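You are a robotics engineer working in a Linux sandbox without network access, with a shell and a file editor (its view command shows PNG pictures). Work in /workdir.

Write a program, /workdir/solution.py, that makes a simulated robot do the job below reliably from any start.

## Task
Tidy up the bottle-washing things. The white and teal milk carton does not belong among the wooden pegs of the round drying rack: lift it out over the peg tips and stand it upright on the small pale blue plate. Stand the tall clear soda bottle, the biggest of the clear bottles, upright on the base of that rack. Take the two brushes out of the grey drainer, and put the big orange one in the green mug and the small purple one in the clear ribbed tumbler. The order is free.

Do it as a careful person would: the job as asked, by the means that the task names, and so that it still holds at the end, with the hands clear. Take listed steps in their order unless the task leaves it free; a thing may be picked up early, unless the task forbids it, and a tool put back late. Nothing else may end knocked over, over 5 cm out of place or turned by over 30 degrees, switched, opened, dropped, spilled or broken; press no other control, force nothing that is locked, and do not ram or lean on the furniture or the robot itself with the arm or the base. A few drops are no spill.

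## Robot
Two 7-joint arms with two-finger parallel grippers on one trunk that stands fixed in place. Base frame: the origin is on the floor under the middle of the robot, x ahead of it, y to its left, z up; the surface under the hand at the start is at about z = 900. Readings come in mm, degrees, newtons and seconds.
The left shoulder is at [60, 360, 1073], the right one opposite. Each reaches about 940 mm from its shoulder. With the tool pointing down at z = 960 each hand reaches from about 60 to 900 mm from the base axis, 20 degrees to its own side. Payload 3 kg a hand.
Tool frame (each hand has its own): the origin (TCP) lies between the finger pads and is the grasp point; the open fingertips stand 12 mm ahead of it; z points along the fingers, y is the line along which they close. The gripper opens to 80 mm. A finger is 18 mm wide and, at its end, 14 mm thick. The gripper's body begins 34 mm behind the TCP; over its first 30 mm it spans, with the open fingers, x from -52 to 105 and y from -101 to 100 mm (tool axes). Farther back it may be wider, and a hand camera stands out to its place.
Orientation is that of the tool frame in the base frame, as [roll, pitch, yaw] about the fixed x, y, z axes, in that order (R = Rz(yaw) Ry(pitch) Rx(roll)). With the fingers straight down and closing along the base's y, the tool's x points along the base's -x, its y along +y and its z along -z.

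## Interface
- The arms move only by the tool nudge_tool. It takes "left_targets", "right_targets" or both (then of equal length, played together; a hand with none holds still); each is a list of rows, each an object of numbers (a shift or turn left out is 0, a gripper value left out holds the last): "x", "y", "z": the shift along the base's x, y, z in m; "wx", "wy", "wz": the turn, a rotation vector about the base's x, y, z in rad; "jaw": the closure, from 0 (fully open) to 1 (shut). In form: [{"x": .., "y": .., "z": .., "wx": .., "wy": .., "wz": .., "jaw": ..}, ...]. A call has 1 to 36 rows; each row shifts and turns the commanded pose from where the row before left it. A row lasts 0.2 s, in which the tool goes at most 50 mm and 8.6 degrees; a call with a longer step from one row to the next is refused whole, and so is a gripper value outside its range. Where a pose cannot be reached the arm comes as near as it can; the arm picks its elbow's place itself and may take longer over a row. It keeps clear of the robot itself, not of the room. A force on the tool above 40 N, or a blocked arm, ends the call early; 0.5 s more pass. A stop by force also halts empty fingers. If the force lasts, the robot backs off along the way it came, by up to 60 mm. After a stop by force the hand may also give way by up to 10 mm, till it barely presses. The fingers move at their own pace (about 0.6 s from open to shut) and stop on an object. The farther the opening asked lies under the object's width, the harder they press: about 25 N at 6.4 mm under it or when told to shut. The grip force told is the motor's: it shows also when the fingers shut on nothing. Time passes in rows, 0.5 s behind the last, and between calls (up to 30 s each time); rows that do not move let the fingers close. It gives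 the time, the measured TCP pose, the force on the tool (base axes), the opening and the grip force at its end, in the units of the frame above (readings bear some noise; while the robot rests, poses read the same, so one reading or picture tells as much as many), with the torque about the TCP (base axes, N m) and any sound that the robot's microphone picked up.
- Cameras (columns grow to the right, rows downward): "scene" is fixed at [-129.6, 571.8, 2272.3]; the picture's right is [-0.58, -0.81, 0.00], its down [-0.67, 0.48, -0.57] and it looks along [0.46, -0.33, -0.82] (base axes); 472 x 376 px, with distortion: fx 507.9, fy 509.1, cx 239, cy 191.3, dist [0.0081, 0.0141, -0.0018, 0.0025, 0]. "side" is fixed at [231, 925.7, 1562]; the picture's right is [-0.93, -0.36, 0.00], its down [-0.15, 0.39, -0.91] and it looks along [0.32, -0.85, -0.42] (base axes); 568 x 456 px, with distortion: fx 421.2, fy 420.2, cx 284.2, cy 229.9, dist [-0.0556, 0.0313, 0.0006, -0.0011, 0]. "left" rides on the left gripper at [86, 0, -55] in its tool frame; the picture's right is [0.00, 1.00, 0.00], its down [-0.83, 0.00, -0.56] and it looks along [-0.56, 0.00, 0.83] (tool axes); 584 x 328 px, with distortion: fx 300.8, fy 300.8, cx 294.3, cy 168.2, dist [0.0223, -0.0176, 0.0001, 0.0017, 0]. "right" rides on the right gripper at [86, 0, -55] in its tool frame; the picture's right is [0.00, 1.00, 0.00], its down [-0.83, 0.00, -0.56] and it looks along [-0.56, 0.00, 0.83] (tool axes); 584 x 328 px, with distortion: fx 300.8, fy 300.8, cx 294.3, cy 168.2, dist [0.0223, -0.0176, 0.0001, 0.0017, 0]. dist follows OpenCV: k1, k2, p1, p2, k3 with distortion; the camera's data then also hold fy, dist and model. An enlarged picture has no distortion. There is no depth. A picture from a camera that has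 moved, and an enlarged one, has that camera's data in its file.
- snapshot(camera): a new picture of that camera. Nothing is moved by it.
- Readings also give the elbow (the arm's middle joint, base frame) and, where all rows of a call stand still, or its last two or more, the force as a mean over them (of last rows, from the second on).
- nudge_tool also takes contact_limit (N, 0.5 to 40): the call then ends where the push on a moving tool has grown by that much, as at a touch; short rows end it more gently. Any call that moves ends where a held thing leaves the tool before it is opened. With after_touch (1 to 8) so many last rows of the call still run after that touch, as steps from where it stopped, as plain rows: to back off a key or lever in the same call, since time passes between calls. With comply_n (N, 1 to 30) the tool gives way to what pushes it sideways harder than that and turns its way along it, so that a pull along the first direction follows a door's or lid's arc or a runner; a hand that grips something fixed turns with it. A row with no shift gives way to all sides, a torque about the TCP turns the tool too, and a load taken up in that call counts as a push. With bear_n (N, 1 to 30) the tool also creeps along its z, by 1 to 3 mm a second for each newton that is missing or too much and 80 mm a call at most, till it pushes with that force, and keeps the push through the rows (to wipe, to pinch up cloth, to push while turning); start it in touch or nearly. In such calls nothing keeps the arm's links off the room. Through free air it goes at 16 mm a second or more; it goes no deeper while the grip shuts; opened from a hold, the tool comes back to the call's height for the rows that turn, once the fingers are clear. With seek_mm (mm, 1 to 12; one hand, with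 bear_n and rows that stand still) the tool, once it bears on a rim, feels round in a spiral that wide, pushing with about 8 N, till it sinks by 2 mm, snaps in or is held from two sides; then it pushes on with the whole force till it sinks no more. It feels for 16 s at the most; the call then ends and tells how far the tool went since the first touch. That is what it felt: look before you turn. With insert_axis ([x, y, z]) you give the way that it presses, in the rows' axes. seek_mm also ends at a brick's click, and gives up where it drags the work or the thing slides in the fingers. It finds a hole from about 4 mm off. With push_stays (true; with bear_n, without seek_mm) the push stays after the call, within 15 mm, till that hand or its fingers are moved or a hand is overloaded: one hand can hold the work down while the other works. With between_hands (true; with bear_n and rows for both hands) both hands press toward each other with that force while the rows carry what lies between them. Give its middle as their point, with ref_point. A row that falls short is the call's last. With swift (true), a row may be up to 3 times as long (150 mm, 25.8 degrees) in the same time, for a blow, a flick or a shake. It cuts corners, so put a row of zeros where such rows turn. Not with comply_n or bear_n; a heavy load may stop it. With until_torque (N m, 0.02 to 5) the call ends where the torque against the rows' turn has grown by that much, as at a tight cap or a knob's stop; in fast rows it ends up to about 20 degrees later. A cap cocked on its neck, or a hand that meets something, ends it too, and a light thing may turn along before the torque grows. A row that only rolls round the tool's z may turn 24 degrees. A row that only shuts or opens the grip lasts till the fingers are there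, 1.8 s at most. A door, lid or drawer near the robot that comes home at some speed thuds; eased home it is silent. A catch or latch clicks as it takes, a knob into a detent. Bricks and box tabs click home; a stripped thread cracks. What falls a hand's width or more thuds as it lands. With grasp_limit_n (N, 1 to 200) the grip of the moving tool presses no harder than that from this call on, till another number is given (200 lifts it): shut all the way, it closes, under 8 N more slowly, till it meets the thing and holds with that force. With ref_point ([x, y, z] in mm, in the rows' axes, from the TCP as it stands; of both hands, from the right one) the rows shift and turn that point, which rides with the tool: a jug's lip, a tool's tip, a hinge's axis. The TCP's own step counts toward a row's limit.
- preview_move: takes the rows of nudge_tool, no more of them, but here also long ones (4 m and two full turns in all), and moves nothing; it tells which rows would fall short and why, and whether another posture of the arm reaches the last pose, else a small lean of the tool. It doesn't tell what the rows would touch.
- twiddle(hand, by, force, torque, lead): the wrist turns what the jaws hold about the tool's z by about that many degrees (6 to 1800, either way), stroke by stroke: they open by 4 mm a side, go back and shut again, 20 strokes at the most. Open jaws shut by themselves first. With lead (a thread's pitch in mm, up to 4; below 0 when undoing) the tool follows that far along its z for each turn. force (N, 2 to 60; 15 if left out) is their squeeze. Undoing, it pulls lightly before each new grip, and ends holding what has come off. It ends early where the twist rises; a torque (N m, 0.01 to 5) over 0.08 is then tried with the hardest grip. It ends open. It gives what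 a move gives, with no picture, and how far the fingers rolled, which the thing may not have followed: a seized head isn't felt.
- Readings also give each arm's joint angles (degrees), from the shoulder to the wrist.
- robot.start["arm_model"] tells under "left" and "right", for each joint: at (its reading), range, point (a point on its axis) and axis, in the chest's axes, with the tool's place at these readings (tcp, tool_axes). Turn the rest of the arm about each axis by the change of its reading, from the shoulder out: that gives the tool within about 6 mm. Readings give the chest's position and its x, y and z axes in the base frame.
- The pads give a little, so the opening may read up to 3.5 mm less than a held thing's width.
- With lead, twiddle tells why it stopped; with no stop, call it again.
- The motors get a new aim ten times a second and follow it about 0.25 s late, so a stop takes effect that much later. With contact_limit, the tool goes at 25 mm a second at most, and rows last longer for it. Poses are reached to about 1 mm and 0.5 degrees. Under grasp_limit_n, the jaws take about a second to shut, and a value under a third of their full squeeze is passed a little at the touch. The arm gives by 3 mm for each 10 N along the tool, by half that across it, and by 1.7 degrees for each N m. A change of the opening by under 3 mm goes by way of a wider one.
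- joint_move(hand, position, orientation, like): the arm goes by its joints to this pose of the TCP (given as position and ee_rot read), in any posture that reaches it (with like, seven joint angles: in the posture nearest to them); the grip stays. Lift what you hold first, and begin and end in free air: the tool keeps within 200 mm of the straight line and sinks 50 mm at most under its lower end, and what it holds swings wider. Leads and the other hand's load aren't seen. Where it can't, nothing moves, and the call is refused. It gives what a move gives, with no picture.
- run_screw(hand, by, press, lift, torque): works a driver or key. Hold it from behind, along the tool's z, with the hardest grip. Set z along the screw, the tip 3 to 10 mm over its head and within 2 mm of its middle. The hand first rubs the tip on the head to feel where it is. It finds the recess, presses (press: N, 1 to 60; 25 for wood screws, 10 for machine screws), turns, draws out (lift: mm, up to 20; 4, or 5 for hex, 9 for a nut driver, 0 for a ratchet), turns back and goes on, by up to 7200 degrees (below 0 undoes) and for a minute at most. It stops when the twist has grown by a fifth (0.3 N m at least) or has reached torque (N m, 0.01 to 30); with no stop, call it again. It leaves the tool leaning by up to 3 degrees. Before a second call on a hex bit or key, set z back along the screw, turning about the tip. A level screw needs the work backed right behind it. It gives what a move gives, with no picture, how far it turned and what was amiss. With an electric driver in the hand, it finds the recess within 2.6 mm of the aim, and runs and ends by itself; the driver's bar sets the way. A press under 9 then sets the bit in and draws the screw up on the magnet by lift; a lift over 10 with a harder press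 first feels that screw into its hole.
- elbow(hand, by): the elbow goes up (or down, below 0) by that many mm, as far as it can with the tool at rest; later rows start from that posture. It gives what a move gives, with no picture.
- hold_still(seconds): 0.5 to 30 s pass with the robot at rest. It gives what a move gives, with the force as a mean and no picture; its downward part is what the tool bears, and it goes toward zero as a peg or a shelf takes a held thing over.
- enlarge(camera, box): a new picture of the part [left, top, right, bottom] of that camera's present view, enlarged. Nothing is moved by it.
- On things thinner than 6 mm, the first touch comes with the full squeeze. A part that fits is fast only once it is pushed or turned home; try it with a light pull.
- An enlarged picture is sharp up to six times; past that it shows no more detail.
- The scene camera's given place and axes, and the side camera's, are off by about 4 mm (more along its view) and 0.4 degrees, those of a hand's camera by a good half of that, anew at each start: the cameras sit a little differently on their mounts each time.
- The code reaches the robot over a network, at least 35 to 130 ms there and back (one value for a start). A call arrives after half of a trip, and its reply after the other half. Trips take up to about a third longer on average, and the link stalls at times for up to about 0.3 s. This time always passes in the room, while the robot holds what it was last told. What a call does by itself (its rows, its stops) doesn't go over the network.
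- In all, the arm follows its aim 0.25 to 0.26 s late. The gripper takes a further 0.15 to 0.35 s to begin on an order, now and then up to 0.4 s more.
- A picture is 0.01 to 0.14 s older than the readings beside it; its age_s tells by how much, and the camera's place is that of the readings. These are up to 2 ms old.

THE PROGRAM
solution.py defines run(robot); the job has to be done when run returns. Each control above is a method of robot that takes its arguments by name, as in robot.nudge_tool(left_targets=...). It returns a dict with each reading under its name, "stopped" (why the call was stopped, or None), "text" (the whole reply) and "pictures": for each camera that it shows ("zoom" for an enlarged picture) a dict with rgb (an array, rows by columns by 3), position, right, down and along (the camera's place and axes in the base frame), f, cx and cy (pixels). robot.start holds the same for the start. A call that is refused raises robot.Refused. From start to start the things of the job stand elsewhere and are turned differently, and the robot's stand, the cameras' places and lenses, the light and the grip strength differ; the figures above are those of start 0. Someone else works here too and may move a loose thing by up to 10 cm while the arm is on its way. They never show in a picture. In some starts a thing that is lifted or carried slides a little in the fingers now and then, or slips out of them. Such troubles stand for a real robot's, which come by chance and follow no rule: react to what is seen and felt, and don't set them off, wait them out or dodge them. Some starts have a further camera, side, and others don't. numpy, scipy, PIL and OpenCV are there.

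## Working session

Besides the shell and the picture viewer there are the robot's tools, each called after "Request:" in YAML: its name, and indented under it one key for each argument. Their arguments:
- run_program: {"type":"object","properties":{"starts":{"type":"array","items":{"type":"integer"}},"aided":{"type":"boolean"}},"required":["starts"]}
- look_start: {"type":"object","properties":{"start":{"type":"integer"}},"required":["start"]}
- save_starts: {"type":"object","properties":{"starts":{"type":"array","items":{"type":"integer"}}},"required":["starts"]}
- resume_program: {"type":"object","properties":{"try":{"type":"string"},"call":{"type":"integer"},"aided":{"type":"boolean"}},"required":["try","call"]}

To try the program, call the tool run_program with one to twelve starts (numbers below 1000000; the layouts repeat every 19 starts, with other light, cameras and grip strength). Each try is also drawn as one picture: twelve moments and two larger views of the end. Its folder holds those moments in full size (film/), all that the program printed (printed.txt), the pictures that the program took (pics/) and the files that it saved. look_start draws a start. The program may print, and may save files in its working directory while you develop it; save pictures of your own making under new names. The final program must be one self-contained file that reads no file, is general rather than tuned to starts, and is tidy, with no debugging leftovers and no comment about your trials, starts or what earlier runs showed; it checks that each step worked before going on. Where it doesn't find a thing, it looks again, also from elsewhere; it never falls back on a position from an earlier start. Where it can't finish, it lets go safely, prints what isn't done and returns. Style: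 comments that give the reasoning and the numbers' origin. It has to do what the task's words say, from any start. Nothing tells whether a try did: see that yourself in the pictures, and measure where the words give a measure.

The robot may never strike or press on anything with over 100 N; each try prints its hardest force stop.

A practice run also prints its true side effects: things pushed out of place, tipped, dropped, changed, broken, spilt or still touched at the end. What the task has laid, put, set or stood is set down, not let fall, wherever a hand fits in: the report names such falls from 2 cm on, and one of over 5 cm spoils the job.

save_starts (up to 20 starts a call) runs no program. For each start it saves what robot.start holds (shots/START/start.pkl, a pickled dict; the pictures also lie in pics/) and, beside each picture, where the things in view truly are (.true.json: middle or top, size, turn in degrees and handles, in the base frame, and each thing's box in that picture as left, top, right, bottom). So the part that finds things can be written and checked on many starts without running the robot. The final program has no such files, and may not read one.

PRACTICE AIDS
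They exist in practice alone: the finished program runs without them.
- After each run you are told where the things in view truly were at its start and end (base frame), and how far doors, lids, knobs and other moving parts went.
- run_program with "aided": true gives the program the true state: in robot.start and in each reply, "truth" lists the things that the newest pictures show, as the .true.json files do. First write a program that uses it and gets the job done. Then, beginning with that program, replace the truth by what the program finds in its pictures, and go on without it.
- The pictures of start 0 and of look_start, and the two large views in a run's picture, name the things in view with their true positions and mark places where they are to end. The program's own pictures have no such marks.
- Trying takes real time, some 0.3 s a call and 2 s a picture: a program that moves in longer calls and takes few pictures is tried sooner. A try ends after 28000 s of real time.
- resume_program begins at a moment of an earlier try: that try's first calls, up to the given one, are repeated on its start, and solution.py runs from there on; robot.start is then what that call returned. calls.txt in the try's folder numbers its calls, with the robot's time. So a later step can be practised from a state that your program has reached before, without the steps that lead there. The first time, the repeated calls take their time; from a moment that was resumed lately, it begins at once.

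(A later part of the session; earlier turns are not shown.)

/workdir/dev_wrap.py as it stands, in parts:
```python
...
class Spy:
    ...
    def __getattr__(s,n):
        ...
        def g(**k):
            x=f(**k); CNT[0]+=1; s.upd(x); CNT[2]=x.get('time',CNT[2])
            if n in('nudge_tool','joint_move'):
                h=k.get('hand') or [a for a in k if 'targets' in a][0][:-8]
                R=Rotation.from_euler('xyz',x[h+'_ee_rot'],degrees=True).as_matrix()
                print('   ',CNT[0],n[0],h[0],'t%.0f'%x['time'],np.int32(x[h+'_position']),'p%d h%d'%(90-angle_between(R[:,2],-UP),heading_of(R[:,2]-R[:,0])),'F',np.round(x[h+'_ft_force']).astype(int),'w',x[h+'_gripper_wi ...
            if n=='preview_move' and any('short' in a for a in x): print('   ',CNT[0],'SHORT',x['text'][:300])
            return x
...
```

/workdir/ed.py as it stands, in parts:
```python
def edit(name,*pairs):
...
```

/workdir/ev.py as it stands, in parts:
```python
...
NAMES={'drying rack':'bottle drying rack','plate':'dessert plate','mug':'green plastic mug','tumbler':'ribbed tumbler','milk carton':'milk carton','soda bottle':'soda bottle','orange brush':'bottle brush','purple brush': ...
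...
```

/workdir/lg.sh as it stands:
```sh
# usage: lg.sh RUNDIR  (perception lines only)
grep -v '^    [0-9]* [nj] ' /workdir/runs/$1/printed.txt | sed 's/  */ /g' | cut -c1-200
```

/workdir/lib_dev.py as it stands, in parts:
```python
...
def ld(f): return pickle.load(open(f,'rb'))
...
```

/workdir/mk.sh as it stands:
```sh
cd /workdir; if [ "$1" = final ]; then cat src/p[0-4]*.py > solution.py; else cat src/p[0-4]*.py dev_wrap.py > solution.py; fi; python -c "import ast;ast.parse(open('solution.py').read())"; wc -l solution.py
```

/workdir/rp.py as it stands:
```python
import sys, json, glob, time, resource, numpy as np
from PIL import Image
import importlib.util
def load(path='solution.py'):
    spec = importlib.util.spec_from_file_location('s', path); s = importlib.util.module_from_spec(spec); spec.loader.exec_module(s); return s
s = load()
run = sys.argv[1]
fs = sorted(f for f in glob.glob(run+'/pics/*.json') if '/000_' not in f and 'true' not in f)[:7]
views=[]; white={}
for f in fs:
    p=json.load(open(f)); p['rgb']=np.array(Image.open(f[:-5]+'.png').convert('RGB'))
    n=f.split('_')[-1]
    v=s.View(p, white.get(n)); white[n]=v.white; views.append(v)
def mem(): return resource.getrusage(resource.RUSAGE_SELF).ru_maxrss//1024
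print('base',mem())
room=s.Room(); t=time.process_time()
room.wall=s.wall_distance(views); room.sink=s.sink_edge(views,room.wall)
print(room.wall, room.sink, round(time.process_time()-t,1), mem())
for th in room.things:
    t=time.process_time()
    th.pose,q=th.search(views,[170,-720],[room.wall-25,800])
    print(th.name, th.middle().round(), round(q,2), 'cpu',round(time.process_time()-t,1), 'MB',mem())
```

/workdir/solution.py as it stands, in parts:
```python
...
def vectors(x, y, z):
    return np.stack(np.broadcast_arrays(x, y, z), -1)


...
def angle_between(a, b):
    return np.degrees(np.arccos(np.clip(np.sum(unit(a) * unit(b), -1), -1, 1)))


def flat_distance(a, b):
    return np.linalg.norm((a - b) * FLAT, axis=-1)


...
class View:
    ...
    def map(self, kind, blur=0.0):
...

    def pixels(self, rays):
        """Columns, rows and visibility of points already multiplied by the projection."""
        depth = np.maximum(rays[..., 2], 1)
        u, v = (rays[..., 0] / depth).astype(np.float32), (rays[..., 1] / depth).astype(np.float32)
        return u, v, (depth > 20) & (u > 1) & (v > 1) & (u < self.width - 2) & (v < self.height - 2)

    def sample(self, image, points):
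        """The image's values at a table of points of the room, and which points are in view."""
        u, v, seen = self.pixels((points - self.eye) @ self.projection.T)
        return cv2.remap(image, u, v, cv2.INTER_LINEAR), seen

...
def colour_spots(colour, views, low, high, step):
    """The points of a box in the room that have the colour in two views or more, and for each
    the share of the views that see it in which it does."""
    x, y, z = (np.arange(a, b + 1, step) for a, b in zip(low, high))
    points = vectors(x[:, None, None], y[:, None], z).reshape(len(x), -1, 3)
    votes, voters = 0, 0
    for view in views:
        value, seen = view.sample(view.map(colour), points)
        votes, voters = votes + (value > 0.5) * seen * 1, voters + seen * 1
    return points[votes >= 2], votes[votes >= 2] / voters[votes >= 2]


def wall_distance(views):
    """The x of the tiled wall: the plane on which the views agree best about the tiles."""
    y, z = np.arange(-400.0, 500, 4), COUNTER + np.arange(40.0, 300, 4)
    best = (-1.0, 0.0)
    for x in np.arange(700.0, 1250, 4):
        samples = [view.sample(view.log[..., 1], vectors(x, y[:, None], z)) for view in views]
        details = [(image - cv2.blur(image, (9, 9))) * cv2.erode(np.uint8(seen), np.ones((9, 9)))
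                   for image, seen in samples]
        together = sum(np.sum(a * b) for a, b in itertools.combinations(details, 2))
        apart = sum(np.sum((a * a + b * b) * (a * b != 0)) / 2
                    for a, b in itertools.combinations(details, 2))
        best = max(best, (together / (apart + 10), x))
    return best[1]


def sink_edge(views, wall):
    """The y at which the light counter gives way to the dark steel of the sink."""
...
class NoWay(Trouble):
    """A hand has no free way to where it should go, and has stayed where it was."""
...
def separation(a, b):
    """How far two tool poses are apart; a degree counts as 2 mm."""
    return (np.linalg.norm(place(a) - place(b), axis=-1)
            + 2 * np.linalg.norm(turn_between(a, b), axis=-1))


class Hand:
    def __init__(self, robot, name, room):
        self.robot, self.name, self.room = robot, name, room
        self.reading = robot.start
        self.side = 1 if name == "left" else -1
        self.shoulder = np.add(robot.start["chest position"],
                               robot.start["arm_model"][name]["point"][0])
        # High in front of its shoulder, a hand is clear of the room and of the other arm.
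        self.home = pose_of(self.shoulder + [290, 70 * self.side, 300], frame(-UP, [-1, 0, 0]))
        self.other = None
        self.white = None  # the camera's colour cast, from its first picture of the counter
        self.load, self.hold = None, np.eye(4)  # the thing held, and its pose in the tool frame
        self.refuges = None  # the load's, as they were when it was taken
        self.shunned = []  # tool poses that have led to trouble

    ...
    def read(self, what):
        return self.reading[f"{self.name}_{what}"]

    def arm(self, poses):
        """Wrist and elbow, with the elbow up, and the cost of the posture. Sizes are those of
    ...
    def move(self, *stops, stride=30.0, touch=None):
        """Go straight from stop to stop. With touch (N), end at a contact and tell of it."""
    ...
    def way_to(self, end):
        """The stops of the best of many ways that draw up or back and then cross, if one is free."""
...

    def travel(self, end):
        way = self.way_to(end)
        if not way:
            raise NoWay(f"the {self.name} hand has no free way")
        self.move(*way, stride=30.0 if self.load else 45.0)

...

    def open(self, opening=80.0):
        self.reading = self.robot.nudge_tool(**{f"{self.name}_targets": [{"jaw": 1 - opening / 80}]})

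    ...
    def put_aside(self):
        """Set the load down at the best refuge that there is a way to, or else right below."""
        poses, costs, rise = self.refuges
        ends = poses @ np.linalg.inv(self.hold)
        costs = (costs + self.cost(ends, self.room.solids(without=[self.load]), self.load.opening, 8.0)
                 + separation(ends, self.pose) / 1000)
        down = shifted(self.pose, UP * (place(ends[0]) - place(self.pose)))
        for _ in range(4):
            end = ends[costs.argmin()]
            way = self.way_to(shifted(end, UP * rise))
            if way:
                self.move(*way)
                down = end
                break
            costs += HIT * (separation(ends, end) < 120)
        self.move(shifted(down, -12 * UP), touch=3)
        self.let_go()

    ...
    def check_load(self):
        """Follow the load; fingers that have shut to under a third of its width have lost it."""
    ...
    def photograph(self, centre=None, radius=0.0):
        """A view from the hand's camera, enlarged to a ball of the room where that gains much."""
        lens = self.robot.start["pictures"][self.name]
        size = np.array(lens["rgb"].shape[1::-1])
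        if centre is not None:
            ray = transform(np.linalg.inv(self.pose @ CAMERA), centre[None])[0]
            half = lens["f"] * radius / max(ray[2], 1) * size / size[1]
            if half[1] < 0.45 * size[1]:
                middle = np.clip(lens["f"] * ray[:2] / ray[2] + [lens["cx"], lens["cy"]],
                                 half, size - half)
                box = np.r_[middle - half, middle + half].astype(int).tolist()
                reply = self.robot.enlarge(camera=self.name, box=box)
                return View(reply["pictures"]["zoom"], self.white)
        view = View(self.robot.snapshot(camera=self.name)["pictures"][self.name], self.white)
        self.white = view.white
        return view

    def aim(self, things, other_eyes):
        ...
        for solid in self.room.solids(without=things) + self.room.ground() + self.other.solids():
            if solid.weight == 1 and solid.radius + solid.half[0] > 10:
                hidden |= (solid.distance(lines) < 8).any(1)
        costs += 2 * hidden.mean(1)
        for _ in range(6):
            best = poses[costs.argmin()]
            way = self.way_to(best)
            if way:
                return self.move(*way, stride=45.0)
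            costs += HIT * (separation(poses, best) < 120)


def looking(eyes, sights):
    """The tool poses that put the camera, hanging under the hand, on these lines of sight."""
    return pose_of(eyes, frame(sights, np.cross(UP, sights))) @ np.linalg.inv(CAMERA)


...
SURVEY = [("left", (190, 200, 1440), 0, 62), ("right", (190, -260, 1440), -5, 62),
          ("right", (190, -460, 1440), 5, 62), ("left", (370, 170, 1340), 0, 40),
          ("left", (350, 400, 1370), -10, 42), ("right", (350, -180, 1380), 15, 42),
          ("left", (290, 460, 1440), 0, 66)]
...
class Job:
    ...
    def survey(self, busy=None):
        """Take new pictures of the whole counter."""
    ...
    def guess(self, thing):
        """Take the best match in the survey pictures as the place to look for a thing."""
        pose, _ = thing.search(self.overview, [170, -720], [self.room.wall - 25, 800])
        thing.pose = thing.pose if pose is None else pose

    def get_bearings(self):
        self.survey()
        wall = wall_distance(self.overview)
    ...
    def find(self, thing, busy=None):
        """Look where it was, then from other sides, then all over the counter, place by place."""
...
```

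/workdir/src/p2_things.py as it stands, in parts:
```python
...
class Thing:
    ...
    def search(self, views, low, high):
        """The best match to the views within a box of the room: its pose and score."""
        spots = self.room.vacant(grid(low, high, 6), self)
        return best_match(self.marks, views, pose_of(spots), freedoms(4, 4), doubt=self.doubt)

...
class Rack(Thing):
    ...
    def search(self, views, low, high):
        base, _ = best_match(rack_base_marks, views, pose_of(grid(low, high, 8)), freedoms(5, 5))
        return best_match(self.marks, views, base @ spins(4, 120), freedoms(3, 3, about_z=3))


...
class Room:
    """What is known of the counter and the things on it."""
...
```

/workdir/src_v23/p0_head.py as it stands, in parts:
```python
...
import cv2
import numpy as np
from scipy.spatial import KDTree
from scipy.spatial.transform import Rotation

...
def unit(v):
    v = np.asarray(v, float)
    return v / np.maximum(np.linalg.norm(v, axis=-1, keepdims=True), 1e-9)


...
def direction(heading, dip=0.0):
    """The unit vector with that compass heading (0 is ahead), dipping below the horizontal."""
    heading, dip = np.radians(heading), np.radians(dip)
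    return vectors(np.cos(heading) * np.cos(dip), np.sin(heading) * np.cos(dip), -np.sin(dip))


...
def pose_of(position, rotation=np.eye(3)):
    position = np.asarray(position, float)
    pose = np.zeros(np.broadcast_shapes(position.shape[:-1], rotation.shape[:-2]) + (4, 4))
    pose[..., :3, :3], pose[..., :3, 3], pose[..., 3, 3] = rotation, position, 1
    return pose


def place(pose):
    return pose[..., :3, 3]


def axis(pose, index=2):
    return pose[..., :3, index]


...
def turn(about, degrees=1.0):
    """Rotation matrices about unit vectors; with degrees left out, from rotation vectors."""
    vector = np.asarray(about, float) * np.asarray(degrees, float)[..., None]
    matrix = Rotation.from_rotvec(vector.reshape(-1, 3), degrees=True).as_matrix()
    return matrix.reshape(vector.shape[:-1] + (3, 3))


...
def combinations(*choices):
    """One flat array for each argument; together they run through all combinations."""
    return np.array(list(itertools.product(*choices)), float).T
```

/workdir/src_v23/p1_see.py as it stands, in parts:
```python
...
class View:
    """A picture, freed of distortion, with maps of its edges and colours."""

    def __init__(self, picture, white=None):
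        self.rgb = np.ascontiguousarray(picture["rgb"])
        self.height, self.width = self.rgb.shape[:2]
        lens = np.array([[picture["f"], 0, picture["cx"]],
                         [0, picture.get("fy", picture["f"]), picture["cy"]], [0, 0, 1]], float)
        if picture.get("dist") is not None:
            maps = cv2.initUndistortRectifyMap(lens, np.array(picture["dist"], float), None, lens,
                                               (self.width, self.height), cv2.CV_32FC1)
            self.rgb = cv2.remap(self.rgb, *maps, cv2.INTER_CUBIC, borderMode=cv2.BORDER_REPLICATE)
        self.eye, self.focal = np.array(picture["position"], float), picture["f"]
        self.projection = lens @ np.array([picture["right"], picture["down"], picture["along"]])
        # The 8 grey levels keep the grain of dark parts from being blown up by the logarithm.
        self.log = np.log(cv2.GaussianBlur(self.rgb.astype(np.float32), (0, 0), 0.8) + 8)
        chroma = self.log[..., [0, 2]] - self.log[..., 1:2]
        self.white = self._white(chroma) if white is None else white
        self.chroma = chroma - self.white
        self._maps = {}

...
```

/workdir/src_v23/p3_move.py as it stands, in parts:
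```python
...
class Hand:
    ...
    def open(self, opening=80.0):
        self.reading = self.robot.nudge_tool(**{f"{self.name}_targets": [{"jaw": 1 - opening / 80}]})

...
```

```bash
cd /workdir && cat runs/024_start310/pics/033_zoom.json; echo; ls runs/024_start310/pics | head -24 | tr '\n' ' '; cat runs/024_start310/pics/011_right.json; cat ev.py; python - <<'E'
from lib_dev import *
d=ld('runs/024_start310/s22.pkl')
for p in d['pics']: print({k:v for k,v in p.items() if k!='rgb'})
print(d['truth']['milk carton'])
import cv2; print(cv2.__version__, hasattr(cv2,'SIFT_create'))
E
```

```text
{"position": [475.1, 202.4, 1278.6], "right": [0.5896, 0.8078, -0.0002], "down": [0.4642, -0.3386, 0.8184], "along": [0.661, -0.4826, -0.5745], "f": 500.8, "cx": 290.7, "cy": 163.1, "age_s": 0.048}
000_left.json 000_left.png 000_right.json 000_right.png 000_scene.json 000_scene.png 000_side.json 000_side.png 008_left.json 008_left.png 011_right.json 011_right.png 015_right.json 015_right.png 018_left.json 018_left.png 022_left.json 022_left.png 025_right.json 025_right.png 029_left.json 029_left.png 033_zoom.json 033_zoom.png {"position": [188.5, -260.5, 1437.0], "right": [0.0863, 0.9963, -0.0036], "down": [0.8791, -0.0745, 0.4708], "along": [0.4687, -0.0438, -0.8823], "f": 300.8, "cx": 294.3, "cy": 168.2, "fy": 300.8, "dist": [0.0223, -0.0176, 0.0001, 0.0017, 0], "model": "radial", "age_s": 0.036}import sys,glob,time,os
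os.environ['OMP_NUM_THREADS']=os.environ['OPENBLAS_NUM_THREADS']='1'
from multiprocessing import Pool
from lib_dev import ld,mont
exec(''.join(open(f).read() for f in sorted(glob.glob('/workdir/src/p[0-3]*.py'))))
cv2.setNumThreads(1)
if os.environ.get('X'): exec(open(os.environ['X']).read())
NAMES={'drying rack':'bottle drying rack','plate':'dessert plate','mug':'green plastic mug','tumbler':'ribbed tumbler','milk carton':'milk carton','soda bottle':'soda bottle','orange brush':'bottle brush','purple brush':'teat brush'}
def index(pat):
    out=[]
    for f in sorted(glob.glob(f'/workdir/runs/{pat}/printed.txt')):
        for l in open(f):
            w=l.split()
            if w and w[0] in('look','hold','guess') and w[1].isdigit():
                p=f[:-11]+'s%02d.pkl'%int(w[1])
                if os.path.exists(p): out.append((p,w[0],l))
    return out
class FH(Hand):
    pose=None
    def __init__(s): pass
import re,functools
@functools.lru_cache(None)
def info(r):
    if os.path.exists(r+'/s06.pkl'): W=[View(p).white for p in ld(r+'/s06.pkl')['pics'][:2]]
    else: W=[None,None]
    M=[(m[0]=='r',*map(float,m[1].split())) for m in re.findall(r' [nj] ([lr]) t\d+ \[([^]]*)\]',open(r+'/printed.txt').read())]
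    return W,np.array(M)
def views(f,d):
    W,M=info(os.path.dirname(f))
    return [View(p,p['white'] if 'white' in p else W[int(M[np.abs(np.linalg.norm(M[:,1:]-p['position'],axis=1)-102).argmin(),0])]) for p in d['pics']]
def one(f):
    d=ld(f); room=Room(); th=[t for t in room.things if t.name==d['name']][0]; V=views(f,d)
    if d['kind']=='hold':
        h=FH(); h.pose=d['tool']; h.hold=d['hold']; h.load=th; th.pose=h.pose@h.hold; h.measure_hold(V); p=h.pose@h.hold; q=score(th.marks,V,p[None],1.2)[0]
    else:
        room.wall=d['wall']; room.sink=d.get('sink') or d['known']['drying rack'][1,3]+455
        for t in room.things: t.pose=d['known'].get(t.name)
        p,q=th.search(V,d['low'],d['high'])
    t=d['truth'].get(NAMES[th.name])
    if p is None: return f,0,np.ones(3)*99,0,0
    if t is None: return f,q,place(p)-place(d['pose']),angle_between(axis(p),axis(d['pose'])),0
    e=place(p)+axis(p)*th.height/2-t['centre']+(direction(t['yaw'])*19 if th.name=='mug' else 0)
    a=tilt(p)-t['tilt']
    if th.name=='milk carton' and d['kind']!='hold': a=(heading_of(axis(p,0))-t['yaw']+90)%180-90
    return f,q,e,a,min(score(getattr(th,'top_marks',th.marks),[v],p[None],1.2)[0] for v in V)
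if __name__=='__main__':
    I=index(sys.argv[1])
    with Pool(2) as P:
        for sel in sys.argv[2:]:
            kind,name=sel.split(':')
            R=P.map(one,[p for p,k,l in I if k==kind and name in l])
            if not R: continue
            E=np.array([r[2] for r in R]); n=np.linalg.norm(E,axis=1); Q=np.array([r[1] for r in R]); A=np.array([r[3] for r in R]); ok=n<25; M=np.array([r[4] for r in R])
            print(sel,len(R),'q min/med %.2f %.2f'%(Q[ok].min(),np.median(Q[ok])),'worst view %.2f'%M[ok].min(),'bias',E[ok].mean(0).round(1),'err med/90/max',np.percentile(n[ok],[50,90,100]).round(1),'ang',A[ok].mean().round(1),np.abs(A[ok]).max().round(1))
            bad=[r for r,x in zip(R,n) if x>float(os.environ.get('T',25))]
            if bad: print('   ',*[f"{r[0][14:-4].replace('/s',':')} q{r[1]:.2f}/{r[4]:.2f} {np.int32(r[2])};" for r in bad[:8]])
{'position': array([ 364.5,  150.2, 1276.3]), 'right': array([0.8657, 0.5007, 0.0039]), 'down': array([ 0.2825, -0.4948,  0.8219]), 'along': array([ 0.4134, -0.7103, -0.5697]), 'f': 336.7, 'cx': 293.2, 'cy': 167.8, 'age_s': 0.028, 'white': array([ 0.00064859, -0.06307498], dtype=float32)}
{'position': array([ 260.9, -278.4, 1328.9]), 'right': array([-4.053e-01,  9.142e-01, -5.000e-04]), 'down': array([0.6456, 0.2866, 0.7078]), 'along': array([ 0.6472,  0.2865, -0.7064]), 'f': 335.4, 'cx': 294.2, 'cy': 162.7, 'age_s': 0.044, 'white': array([ 0.01778809, -0.07596507], dtype=float32)}
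{'name': 'milk carton', 'centre': [550.0, -150.0, 1017.0], 'size': [92.0, 60.0, 190.0], 'yaw': -37.0, 'tilt': 0, 'foot_top_z': [922.0, 1112.0]}
4.12.0 True
```

```bash
cd /workdir && cat > cal.py <<'E'
import sys,glob,json,os,time
os.environ['OMP_NUM_THREADS']=os.environ['OPENBLAS_NUM_THREADS']='1'
from PIL import Image
from ev import *
from scipy.optimize import least_squares
np.set_printoptions(suppress=True,precision=2,linewidth=150)
def pic(f):
    p=json.load(open(f)); p['rgb']=np.array(Image.open(f[:-5]+'.png').convert('RGB')); return p
def campose(p): return pose_of(p['position'],Rotation.from_matrix(np.array([p['right'],p['down'],p['along']]).T).as_matrix())
def feats(p):
    v=View(p); g=cv2.cvtColor(v.rgb,cv2.COLOR_RGB2GRAY)
    k,d=cv2.SIFT_create(contrastThreshold=0.02,enable_precise_upscale=True).detectAndCompute(g,None)
    uv=np.array([a.pt for a in k])
    return np.c_[(uv-[p['cx'],p['cy']])/[p['f'],p.get('fy',p['f'])],np.ones(len(uv))],d
def mounts(x):
    x=x.reshape(-1,6); return pose_of(x[:,:3]*2.3,turn(x[:,3:]*0.23))
def calibrate(pics,hands,verbose=False):
    F=[feats(p) for p in pics]; P=np.array([campose(p) for p in pics]); hands=np.array(hands)
    I,R=[],[]
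    for i,j in itertools.combinations(range(len(pics)),2):
        if np.linalg.norm(place(P[i])-place(P[j]))<80: continue
        for a,b in cv2.BFMatcher().knnMatch(F[i][1],F[j][1],k=2):
            if a.distance<0.75*b.distance: I.append((i,j)); R.append((F[i][0][a.queryIdx],F[j][0][a.trainIdx]))
    I,R=np.array(I),unit(np.array(R))
    def miss(x,I,R):
        C=(P@mounts(x)[hands])[I]; r=np.einsum('nkij,nkj->nki',C[...,:3,:3],R); b=unit(place(C[:,0])-place(C[:,1]))
        n=np.cross(b[:,None],r)
        return 300*np.sum(n[:,0]*r[:,1],-1)/np.sqrt((n*n).sum((1,2)))
    k=np.abs(miss(np.zeros(12),I,R))<10; I,R=I[k],R[k]
    x=np.zeros(12)
    for sc in (3,1,0.5,0.3,0.3):
        w=1/np.sqrt(1+(miss(x,I,R)/sc)**2)/max(sc,0.3)/2
        w=w/np.sqrt(1+(miss(x,I,R)/sc/3)**2)
        r=least_squares(lambda x:np.r_[miss(x,I,R)*w,x],x); x=r.x
    m=miss(x,I,R)
    if verbose: print(len(m),'inl',(np.abs(m)<0.7).sum(),'med',np.median(np.abs(miss(0*x,I,R))).round(2),np.median(np.abs(m)).round(2),x, '\n      sd',np.sqrt(np.diag(np.linalg.inv(r.jac.T@r.jac))))
    return mounts(x)
def fixed(p,M):
    C=campose(p)@M; return dict(p,position=place(C),right=axis(C,0),down=axis(C,1),along=axis(C,2))
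def err(d,M,hs):
    room=Room(); th=[t for t in room.things if t.name==d['name']][0]
    V=[View(fixed(p,M[h]),p['white']) for p,h in zip(d['pics'],hs)]
    room.wall=d['wall']; room.sink=d['sink']
    for t in room.things: t.pose=d['known'].get(t.name)
    p,q=th.search(V,d['low'],d['high']); t=d['truth'].get(NAMES[th.name])
    return place(p)+axis(p)*th.height/2-t['centre']+(direction(t['yaw'])*19 if th.name=='mug' else 0),q
def job(r):
    fs=sorted(f for f in glob.glob(r+'/pics/*.json') if '/000_' not in f and 'true' not in f)[:7]
    S=[pic(f) for f in fs]; H=[int('right' in f) for f in fs]
    W=np.array([View(S[0]).white,View(S[1]).white])
    hand=lambda p:int(np.linalg.norm(W-p['white'],axis=1).argmin())
    D={}
    for f in sorted(glob.glob(r+'/s*.pkl')):
        d=ld(f)
        if d['kind']=='look': D.setdefault(d['name'],d)
    L=[p for d in D.values() for p in d['pics']]
    print(r)
    Ms=[mounts(np.zeros(12)),calibrate(S,H,True),calibrate(S+L,H+[hand(p) for p in L],True)]
    for d in D.values():
        print('  %-13s'%d['name'],*['%-22s %.2f |'%(e.round(1),q) for e,q in [err(d,M,[hand(p) for p in d['pics']]) for M in Ms]])
if __name__=='__main__':
    for r in sorted(glob.glob('runs/'+sys.argv[1])): job(r)
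E
python cal.py '024*'
```

```text
runs/024_start302
614 inl 266 med 1.23 1.14 [-0.19  0.62  0.02 -0.05  0.09 -0.58 -0.07 -0.01 -0.01 -0.64 -0.31 -0.44] 
      sd [0.75 0.59 0.43 0.47 0.46 0.27 0.79 0.64 0.66 0.56 0.59 0.31]
5343 inl 2575 med 0.87 0.81 [ 0.25  1.17 -0.13 -0.1  -0.17 -0.45  0.17  1.32 -0.95  0.17  0.16 -0.38] 
      sd [0.15 0.23 0.15 0.11 0.11 0.08 0.21 0.23 0.16 0.12 0.13 0.08]
  mug           [-3.7  1.4  0. ]       0.65 | [-1.8  0.9  0. ]       0.69 | [-1.1  2.2  0. ]       0.72 |
  orange brush  [ 8.  -1.5 -5.1]       0.60 | [ 9.3 -2.  -4.1]       0.59 | [ 8.2 -1.2 -2.3]       0.60 |
  tumbler       [-4.3  1.1 -0.5]       0.47 | [-2.5  0.5 -0.5]       0.54 | [-1.1  1.4 -0.5]       0.63 |
  purple brush  [-0.7  0.1 -0.3]       0.74 | [-1.2 -0.1  1. ]       0.74 | [-0.8  0.5  3.1]       0.75 |
  plate         [-4.1  1.6  0.5]       0.72 | [2.9 3.4 0.5]          0.72 | [-1.8 -0.3  0.5]       0.76 |
  milk carton   [-4.6 -0.8  0. ]       0.59 | [-3.4 -1.4  0. ]       0.64 | [-2.3 -0.3  0. ]       0.69 |
  drying rack   [-0.2  1.6  0. ]       0.67 | [0.  0.6 0. ]          0.70 | [-0.1  1.9  0. ]       0.72 |
  soda bottle   [-1.3  1.   0.5]       0.42 | [-1.2  0.3  0.5]       0.47 | [0.  1.5 0.5]          0.54 |
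runs/024_start304
701 inl 388 med 0.88 0.53 [ 0.01  0.73 -0.08  0.02  0.03 -0.63  0.5  -1.   -0.46 -0.47  0.76 -1.63] 
      sd [0.71 0.57 0.4  0.42 0.41 0.22 0.77 0.58 0.65 0.42 0.55 0.26]
6767 inl 3328 med 1.35 0.77 [-0.01  0.17  0.27 -0.85  0.73 -0.24  0.98 -0.81 -1.5  -0.1   0.89 -1.39] 
      sd [0.17 0.25 0.17 0.11 0.12 0.08 0.23 0.24 0.17 0.11 0.12 0.08]
  mug           [ 2.9 -1.8  0. ]       0.64 | [ 0.1 -0.8  0. ]       0.74 | [0.5 0.4 0. ]          0.76 |
  orange brush  [11.3  0.2 -1.3]       0.56 | [12.6 -0.4 -0.3]       0.59 | [14.  -3.1 -2.7]       0.60 |
  tumbler       [ 1.7 -3.3 -0.5]       0.35 | [-0.6 -1.7 -0.5]       0.55 | [-0.7 -0.4 -0.5]       0.59 |
  purple brush  [-2.7  0.2  1.3]       0.66 | [-2.  -1.8  2.9]       0.73 | [-0.8 -0.1  3. ]       0.74 |
  plate         [ 2.5 -1.1  0.5]       0.75 | [ 1.9 -2.   0.5]       0.77 | [-0.4 -1.7  0.5]       0.76 |
  milk carton   [-0.2  0.5  0. ]       0.60 | [-1.1 -0.5  0. ]       0.67 | [-1.1 -0.1  0. ]       0.68 |
  drying rack   [ 0.6 -3.9  0. ]       0.66 | [-0.2 -1.7  0. ]       0.71 | [ 0.1 -0.3  0. ]       0.74 |
  soda bottle   [ 0.3 -2.6  0.5]       0.38 | [-1.2 -1.   0.5]       0.49 | [-0.   0.1  0.5]       0.54 |
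runs/024_start309
739 inl 329 med 1.31 1.21 [ 0.04  0.17  1.76  0.13  0.66  0.7   0.25 -0.11 -0.1  -0.19  0.3  -0.49] 
      sd [0.63 0.49 0.39 0.43 0.41 0.24 0.75 0.54 0.61 0.5  0.56 0.3 ]
6534 inl 3184 med 1.06 0.8 [ 0.12  0.31  2.02 -0.47  0.46  0.64 -0.69  0.48 -1.67 -0.16 -0.02 -0.57] 
      sd [0.18 0.24 0.15 0.12 0.14 0.09 0.2  0.24 0.17 0.12 0.14 0.08]
  mug           [-2.2 -0.6  0. ]       0.73 | [-2.  1.  0.]          0.73 | [ 0.5 -0.7  0. ]       0.73 |
  orange brush  [11.4 -2.6 -0.3]       0.62 | [11.9 -1.3  0.1]       0.62 | [14.5 -2.1  0.4]       0.62 |
  tumbler       [-1.8 -1.5 -0.5]       0.71 | [-2.2 -0.5 -0.5]       0.70 | [ 0.9 -0.6 -0.5]       0.73 |
  purple brush  [-7.7 -3.1  4.1]       0.80 | [-7.2 -1.7  4. ]       0.81 | [-5.8 -2.1  4.2]       0.80 |
  plate         [-4.3 -1.6  0.5]       0.78 | [-3.3 -1.9  0.5]       0.84 | [-1.3 -1.8  0.5]       0.82 |
  milk carton   [-1.8  0.2  0. ]       0.70 | [-1.6  1.4  0. ]       0.68 | [ 0.3 -0.7  0. ]       0.72 |
  drying rack   [-2.   0.6  0. ]       0.72 | [-1.2  1.9  0. ]       0.72 | [-0.3 -0.7  0. ]       0.72 |
  soda bottle   [-2.8  0.5  0.5]       0.55 | [-1.6  1.4  0.5]       0.57 | [-0.3 -1.3  0.5]       0.54 |
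runs/024_start310
853 inl 437 med 1.27 0.62 [ 0.1  -0.04  0.16 -0.39  1.14  0.26 -0.14  0.68 -0.37 -1.81 -0.62 -0.53] 
      sd [0.68 0.57 0.39 0.43 0.44 0.24 0.75 0.6  0.56 0.43 0.44 0.28]
7057 inl 3382 med 1.27 0.84 [ 1.02  0.5  -0.42 -0.49  1.38  0.87  0.18  1.65 -0.24 -1.48 -0.12  0.1 ] 
      sd [0.16 0.26 0.16 0.11 0.12 0.08 0.21 0.25 0.19 0.11 0.13 0.08]
  mug           [-4.5 -4.5  0. ]       0.68 | [-0.4 -3.3  0. ]       0.72 | [ 1.4 -1.1  0. ]       0.72 |
  orange brush  [ 4.4 -6.1 -3.1]       0.59 | [10.2 -5.  -1.9]       0.61 | [ 9.4 -1.5 -1.1]       0.62 |
  tumbler       [-4.3 -5.3 -0.5]       0.50 | [-0.6 -3.  -0.5]       0.64 | [ 1.1 -0.6 -0.5]       0.69 |
  purple brush  [ 1.5 -4.1  1. ]       0.73 | [-2.2 -4.2  3.4]       0.75 | [-1.6 -1.4  4. ]       0.75 |
  plate         [ 0.2 -5.9  0.5]       0.75 | [ 1.1 -4.3  0.5]       0.79 | [-1.1 -1.4  0.5]       0.78 |
  milk carton   [-9.9 -3.4  0. ]       0.59 | [-2.2 -3.   0. ]       0.64 | [-0.1 -1.3  0. ]       0.69 |
  drying rack   [-5.2 -2.9  0. ]       0.67 | [-2.1 -3.1  0. ]       0.69 | [-0.1 -1.   0. ]       0.72 |
  soda bottle   [-6.6 -3.2  0.5]       0.55 | [-2.  -3.4  0.5]       0.56 | [ 0.3 -1.8  0.5]       0.57 |
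```

```bash
cd /workdir && python - <<'E'
from ed import edit
edit('p0', """import numpy as np
from scipy.spatial import KDTree""", """import numpy as np
from scipy.optimize import least_squares
from scipy.spatial import KDTree""")
edit('p1', ("""    def __init__(self, picture, white=None):""", """        # The 8 grey levels"""),
'''    def __init__(self, picture, white=None, mount=np.eye(4)):
        self.rgb = np.ascontiguousarray(picture["rgb"])
        self.height, self.width = self.rgb.shape[:2]
        lens = np.array([[picture["f"], 0, picture["cx"]],
                         [0, picture.get("fy", picture["f"]), picture["cy"]], [0, 0, 1]], float)
        if picture.get("dist") is not None:
            maps = cv2.initUndistortRectifyMap(lens, np.array(picture["dist"], float), None, lens,
                                               (self.width, self.height), cv2.CV_32FC1)
            self.rgb = cv2.remap(self.rgb, *maps, cv2.INTER_CUBIC, borderMode=cv2.BORDER_REPLICATE)
        self.lens, self.focal = lens, picture["f"]
        self.given = pose_of(picture["position"],
                             np.transpose([picture["right"], picture["down"], picture["along"]]))
        self.remount(mount)
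''')
E
cat ed.py; sed -n 18,50p src/p1_see.py
```

```text
def edit(name,*pairs):
    import glob
    p=glob.glob(f'/workdir/src/{name}*.py')[0]; s=open(p).read()
    for a,b in zip(pairs[::2],pairs[1::2]):
        if isinstance(a,tuple):
            i=s.index(a[0]); j=s.index(a[1],i) if a[1] else len(s); s=s[:i]+b+s[j:]
        else:
            assert s.count(a)==1,(s.count(a),a); s=s.replace(a,b)
    open(p,'w').write(s)

class View:
    """A picture, freed of distortion, with maps of its edges and colours."""

    def __init__(self, picture, white=None, mount=np.eye(4)):
        self.rgb = np.ascontiguousarray(picture["rgb"])
        self.height, self.width = self.rgb.shape[:2]
        lens = np.array([[picture["f"], 0, picture["cx"]],
                         [0, picture.get("fy", picture["f"]), picture["cy"]], [0, 0, 1]], float)
        if picture.get("dist") is not None:
            maps = cv2.initUndistortRectifyMap(lens, np.array(picture["dist"], float), None, lens,
                                               (self.width, self.height), cv2.CV_32FC1)
            self.rgb = cv2.remap(self.rgb, *maps, cv2.INTER_CUBIC, borderMode=cv2.BORDER_REPLICATE)
        self.lens, self.focal = lens, picture["f"]
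        self.given = pose_of(picture["position"],
                             np.transpose([picture["right"], picture["down"], picture["along"]]))
        self.remount(mount)
        # The 8 grey levels keep the grain of dark parts from being blown up by the logarithm.
        self.log = np.log(cv2.GaussianBlur(self.rgb.astype(np.float32), (0, 0), 0.8) + 8)
        chroma = self.log[..., [0, 2]] - self.log[..., 1:2]
        self.white = self._white(chroma) if white is None else white
        self.chroma = chroma - self.white
        self._maps = {}

    def _white(self, chroma):
        """In a picture of the counter, white is the commonest tint of the brighter half."""
        light = self.log.mean(2)
        bright = chroma[(light >= np.median(light)) & (light <= np.percentile(light, 97))]
        white = np.median(bright, 0)
        for radius in (0.12, 0.08, 0.05, 0.05):
            near = bright[np.linalg.norm(bright - white, axis=1) < radius]
            white = near.mean(0) if len(near) else white
        return white
```

```bash
cd /workdir && python - <<'E'
from ed import edit
edit('p1', '''    def _white(self, chroma):''', '''    def remount(self, mount):
        """The mount is the camera's true pose, counted from its given one."""
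        camera = self.given @ mount
        self.eye, self.projection = place(camera), self.lens @ camera[:3, :3].T

    def details(self):
        """The lines of sight (camera axes) to small distinct details, and their descriptors."""
        finder = cv2.SIFT_create(contrastThreshold=0.02, enable_precise_upscale=True)
        spots, descriptors = finder.detectAndCompute(cv2.cvtColor(self.rgb, cv2.COLOR_RGB2GRAY), None)
        return unit([np.linalg.solve(self.lens, [*spot.pt, 1]) for spot in spots]), descriptors

    def _white(self, chroma):''',
'''    def pixels(self, rays):''', '''    def drop_maps(self):
        self._maps.clear()

    def pixels(self, rays):''',
('''    x, y, z = (np.arange(a, b + 1, step) for a, b in zip(low, high))''', '''def wall_distance'''),
'''    xs, y, z = (np.arange(a, b + 1, step) for a, b in zip(low, high))
    spots, shares = [], []
    for x in xs:
        points = vectors(x, y[:, None], z)
        values, seen = np.stack([view.sample(view.map(colour), points) for view in views], 1)
        votes = np.sum((values > 0.5) * seen, 0)
        spots.append(points[votes >= 2])
        shares.append(votes[votes >= 2] / seen.sum(0)[votes >= 2])
    return np.concatenate(spots), np.concatenate(shares)


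def camera_mounts(views, cameras):
    """How the two hand cameras really sit; cameras tells for each view which one (0, 1) took it.

    As given, they are off by about 2.3 mm and 0.23 degrees, which can misplace a thing by 10 mm.
    The true mounts are those with which any two lines of sight to the same detail meet.
    """
    given = np.array([view.given for view in views])
    sights, descriptors = zip(*(view.details() for view in views))
    pairs, lines = [], []
    for i, j in itertools.combinations(range(len(views)), 2):
        for best, second in cv2.BFMatcher().knnMatch(descriptors[i], descriptors[j], k=2):
            if best.distance < 0.75 * second.distance:  # the usual test for an unambiguous match
                pairs.append((i, j))
                lines.append((sights[i][best.queryIdx], sights[j][best.trainIdx]))
    pairs, lines = np.array(pairs), np.array(lines)

    def mounts(errors):
        shift, swing = errors.reshape(2, 2, 3)
        return pose_of(2.3 * shift, turn(0.23 * swing))

    def misses(errors):
        """By how many pixels the lines of each pair pass each other."""
        poses = (given @ mounts(errors)[cameras])[pairs]
        rays = np.einsum("nkij,nkj->nki", poses[..., :3, :3], lines)
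        normals = np.cross(unit(np.diff(place(poses), axis=1)), rays)
        return (views[0].focal * np.sum(normals[:, 0] * rays[:, 1], -1)
                / np.linalg.norm(normals, axis=(1, 2)))

    # A detail that keeps its place in the picture is on the camera's own fingers.
    errors, of_room = np.zeros(12), angle_between(lines[:, 0], lines[:, 1]) > 1
    # False matches are weighed down more and more sharply. The errors themselves are counted
    # too, so that whatever the pictures leave open stays as given.
    for tolerance in (3, 1.5, 0.7, 0.4, 0.4):
        weights = of_room / (2 * tolerance) / (1 + (misses(errors) / tolerance) ** 2 / 2)
        errors = least_squares(lambda tried: np.r_[weights * misses(tried), tried], errors).x
    return mounts(errors)


''')
edit('p3', '''        self.white = None  # the camera's colour cast, from its first picture of the counter
''', '''        self.white = None  # the camera's colour cast, from its first picture of the counter
        self.mount = np.eye(4)
''',
'''View(reply["pictures"]["zoom"], self.white)''', '''View(reply["pictures"]["zoom"], self.white, self.mount)''',
'''        view = View(self.robot.snapshot(camera=self.name)["pictures"][self.name], self.white)
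''', '''        reply = self.robot.snapshot(camera=self.name)
        view = View(reply["pictures"][self.name], self.white, self.mount)
''',
('''    def travel(self, end):''', '''    def open(self, opening'''),
'''    def follow(self, way):
        self.move(*way, stride=30.0 if self.load else 45.0)
        self.raise_elbow()

    def raise_elbow(self):
        """The elbow drifts aside as the arm works, but ways are planned for an elbow that is up."""
        if flat_distance(np.array(self.read("elbow")), self.arm(self.pose)[1]) > 90:
            self.reading = self.robot.elbow(hand=self.name, by=200)
            self.check_load()

    def travel(self, end):
        way = self.way_to(end)
        if not way:
            raise NoWay(f"the {self.name} hand has no free way")
        self.follow(way)

    def go_home(self):
        if separation(self.pose, self.home) > 20:
            self.raise_elbow()
            self.travel(self.home)

''',
'''                return self.move(*way, stride=45.0)''', '''                return self.follow(way)''',
'''                self.move(*way)
                down = end''', '''                self.follow(way)
                down = end''')
edit('p4', '''        thing.pose = thing.pose if pose is None else pose
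''', '''        thing.pose = thing.pose if pose is None else pose
        for view in self.overview:
            view.drop_maps()  # they take up 25 MB a view
''')
s=open('dev_wrap.py').read()
s=s.replace("if n in('nudge_tool','joint_move'):","if n in('nudge_tool','joint_move','elbow'):")
open('dev_wrap.py','w').write(s)
E
sed -i 's/\[nj\]/[nje]/' lg.sh
python - <<'E'
s=open('/workdir/rp.py').read()
s=s.replace("    print(th.name","    [v.drop_maps() for v in views]; print(th.name")
open('/workdir/rp.py','w').write(s)
E
sh mk.sh final; python rp.py runs/023_start306
sh mk.sh; cat >> solution.py <<'E'

EXTRA=[("left",(380,120,1280),-55,35),("left",(380,300,1280),45,35),("left",(330,200,1330),-100,60),("left",(380,250,1280),0,22),("left",(380,250,1330),70,65),
       ("right",(380,-120,1280),55,35),("right",(380,-300,1280),-45,35),("right",(330,-200,1330),100,60),("right",(380,-250,1280),0,22),("right",(380,-250,1330),-70,65)]
def _run(robot):
    job=Job(robot); job.survey(); room=job.room
    room.wall=wall_distance(job.overview); room.sink=sink_edge(job.overview,room.wall)
    V=list(job.overview); C=[int(s[0]=='right') for s in SURVEY+EXTRA]
    for h in job.hands:
        h.other.go_home()
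        for name,eye,hd,dip in EXTRA:
            if name==h.name:
                h.travel(looking(np.array(eye,float),direction(hd,dip))); V.append(h.photograph())
    pickle.dump(([v.pic for v in V],C),open('cal.pkl','wb'))
    for t in room.things: job.guess(t)
    for t in room.things: job.find(t)
E
```

```text
1576 solution.py
base 129
1004.0 300.0 1.2 130
drying rack [ 602. -150. 1000.] 0.46 cpu 2.5 MB 195
plate [462. 120. 910.] 0.69 cpu 2.2 MB 195
mug [891. -54. 959.] 0.52 cpu 2.2 MB 195
milk carton [ 594. -150. 1017.] 0.46 cpu 2.9 MB 195
soda bottle [ 499. -379. 1012.] 0.62 cpu 2.2 MB 213
tumbler [755. -77. 968.] 0.29 cpu 3.5 MB 213
orange brush [ 889.  376. 1014.] 0.34 cpu 5.0 MB 213
purple brush [863. 395. 988.] 0.59 cpu 6.5 MB 234
1646 solution.py
```

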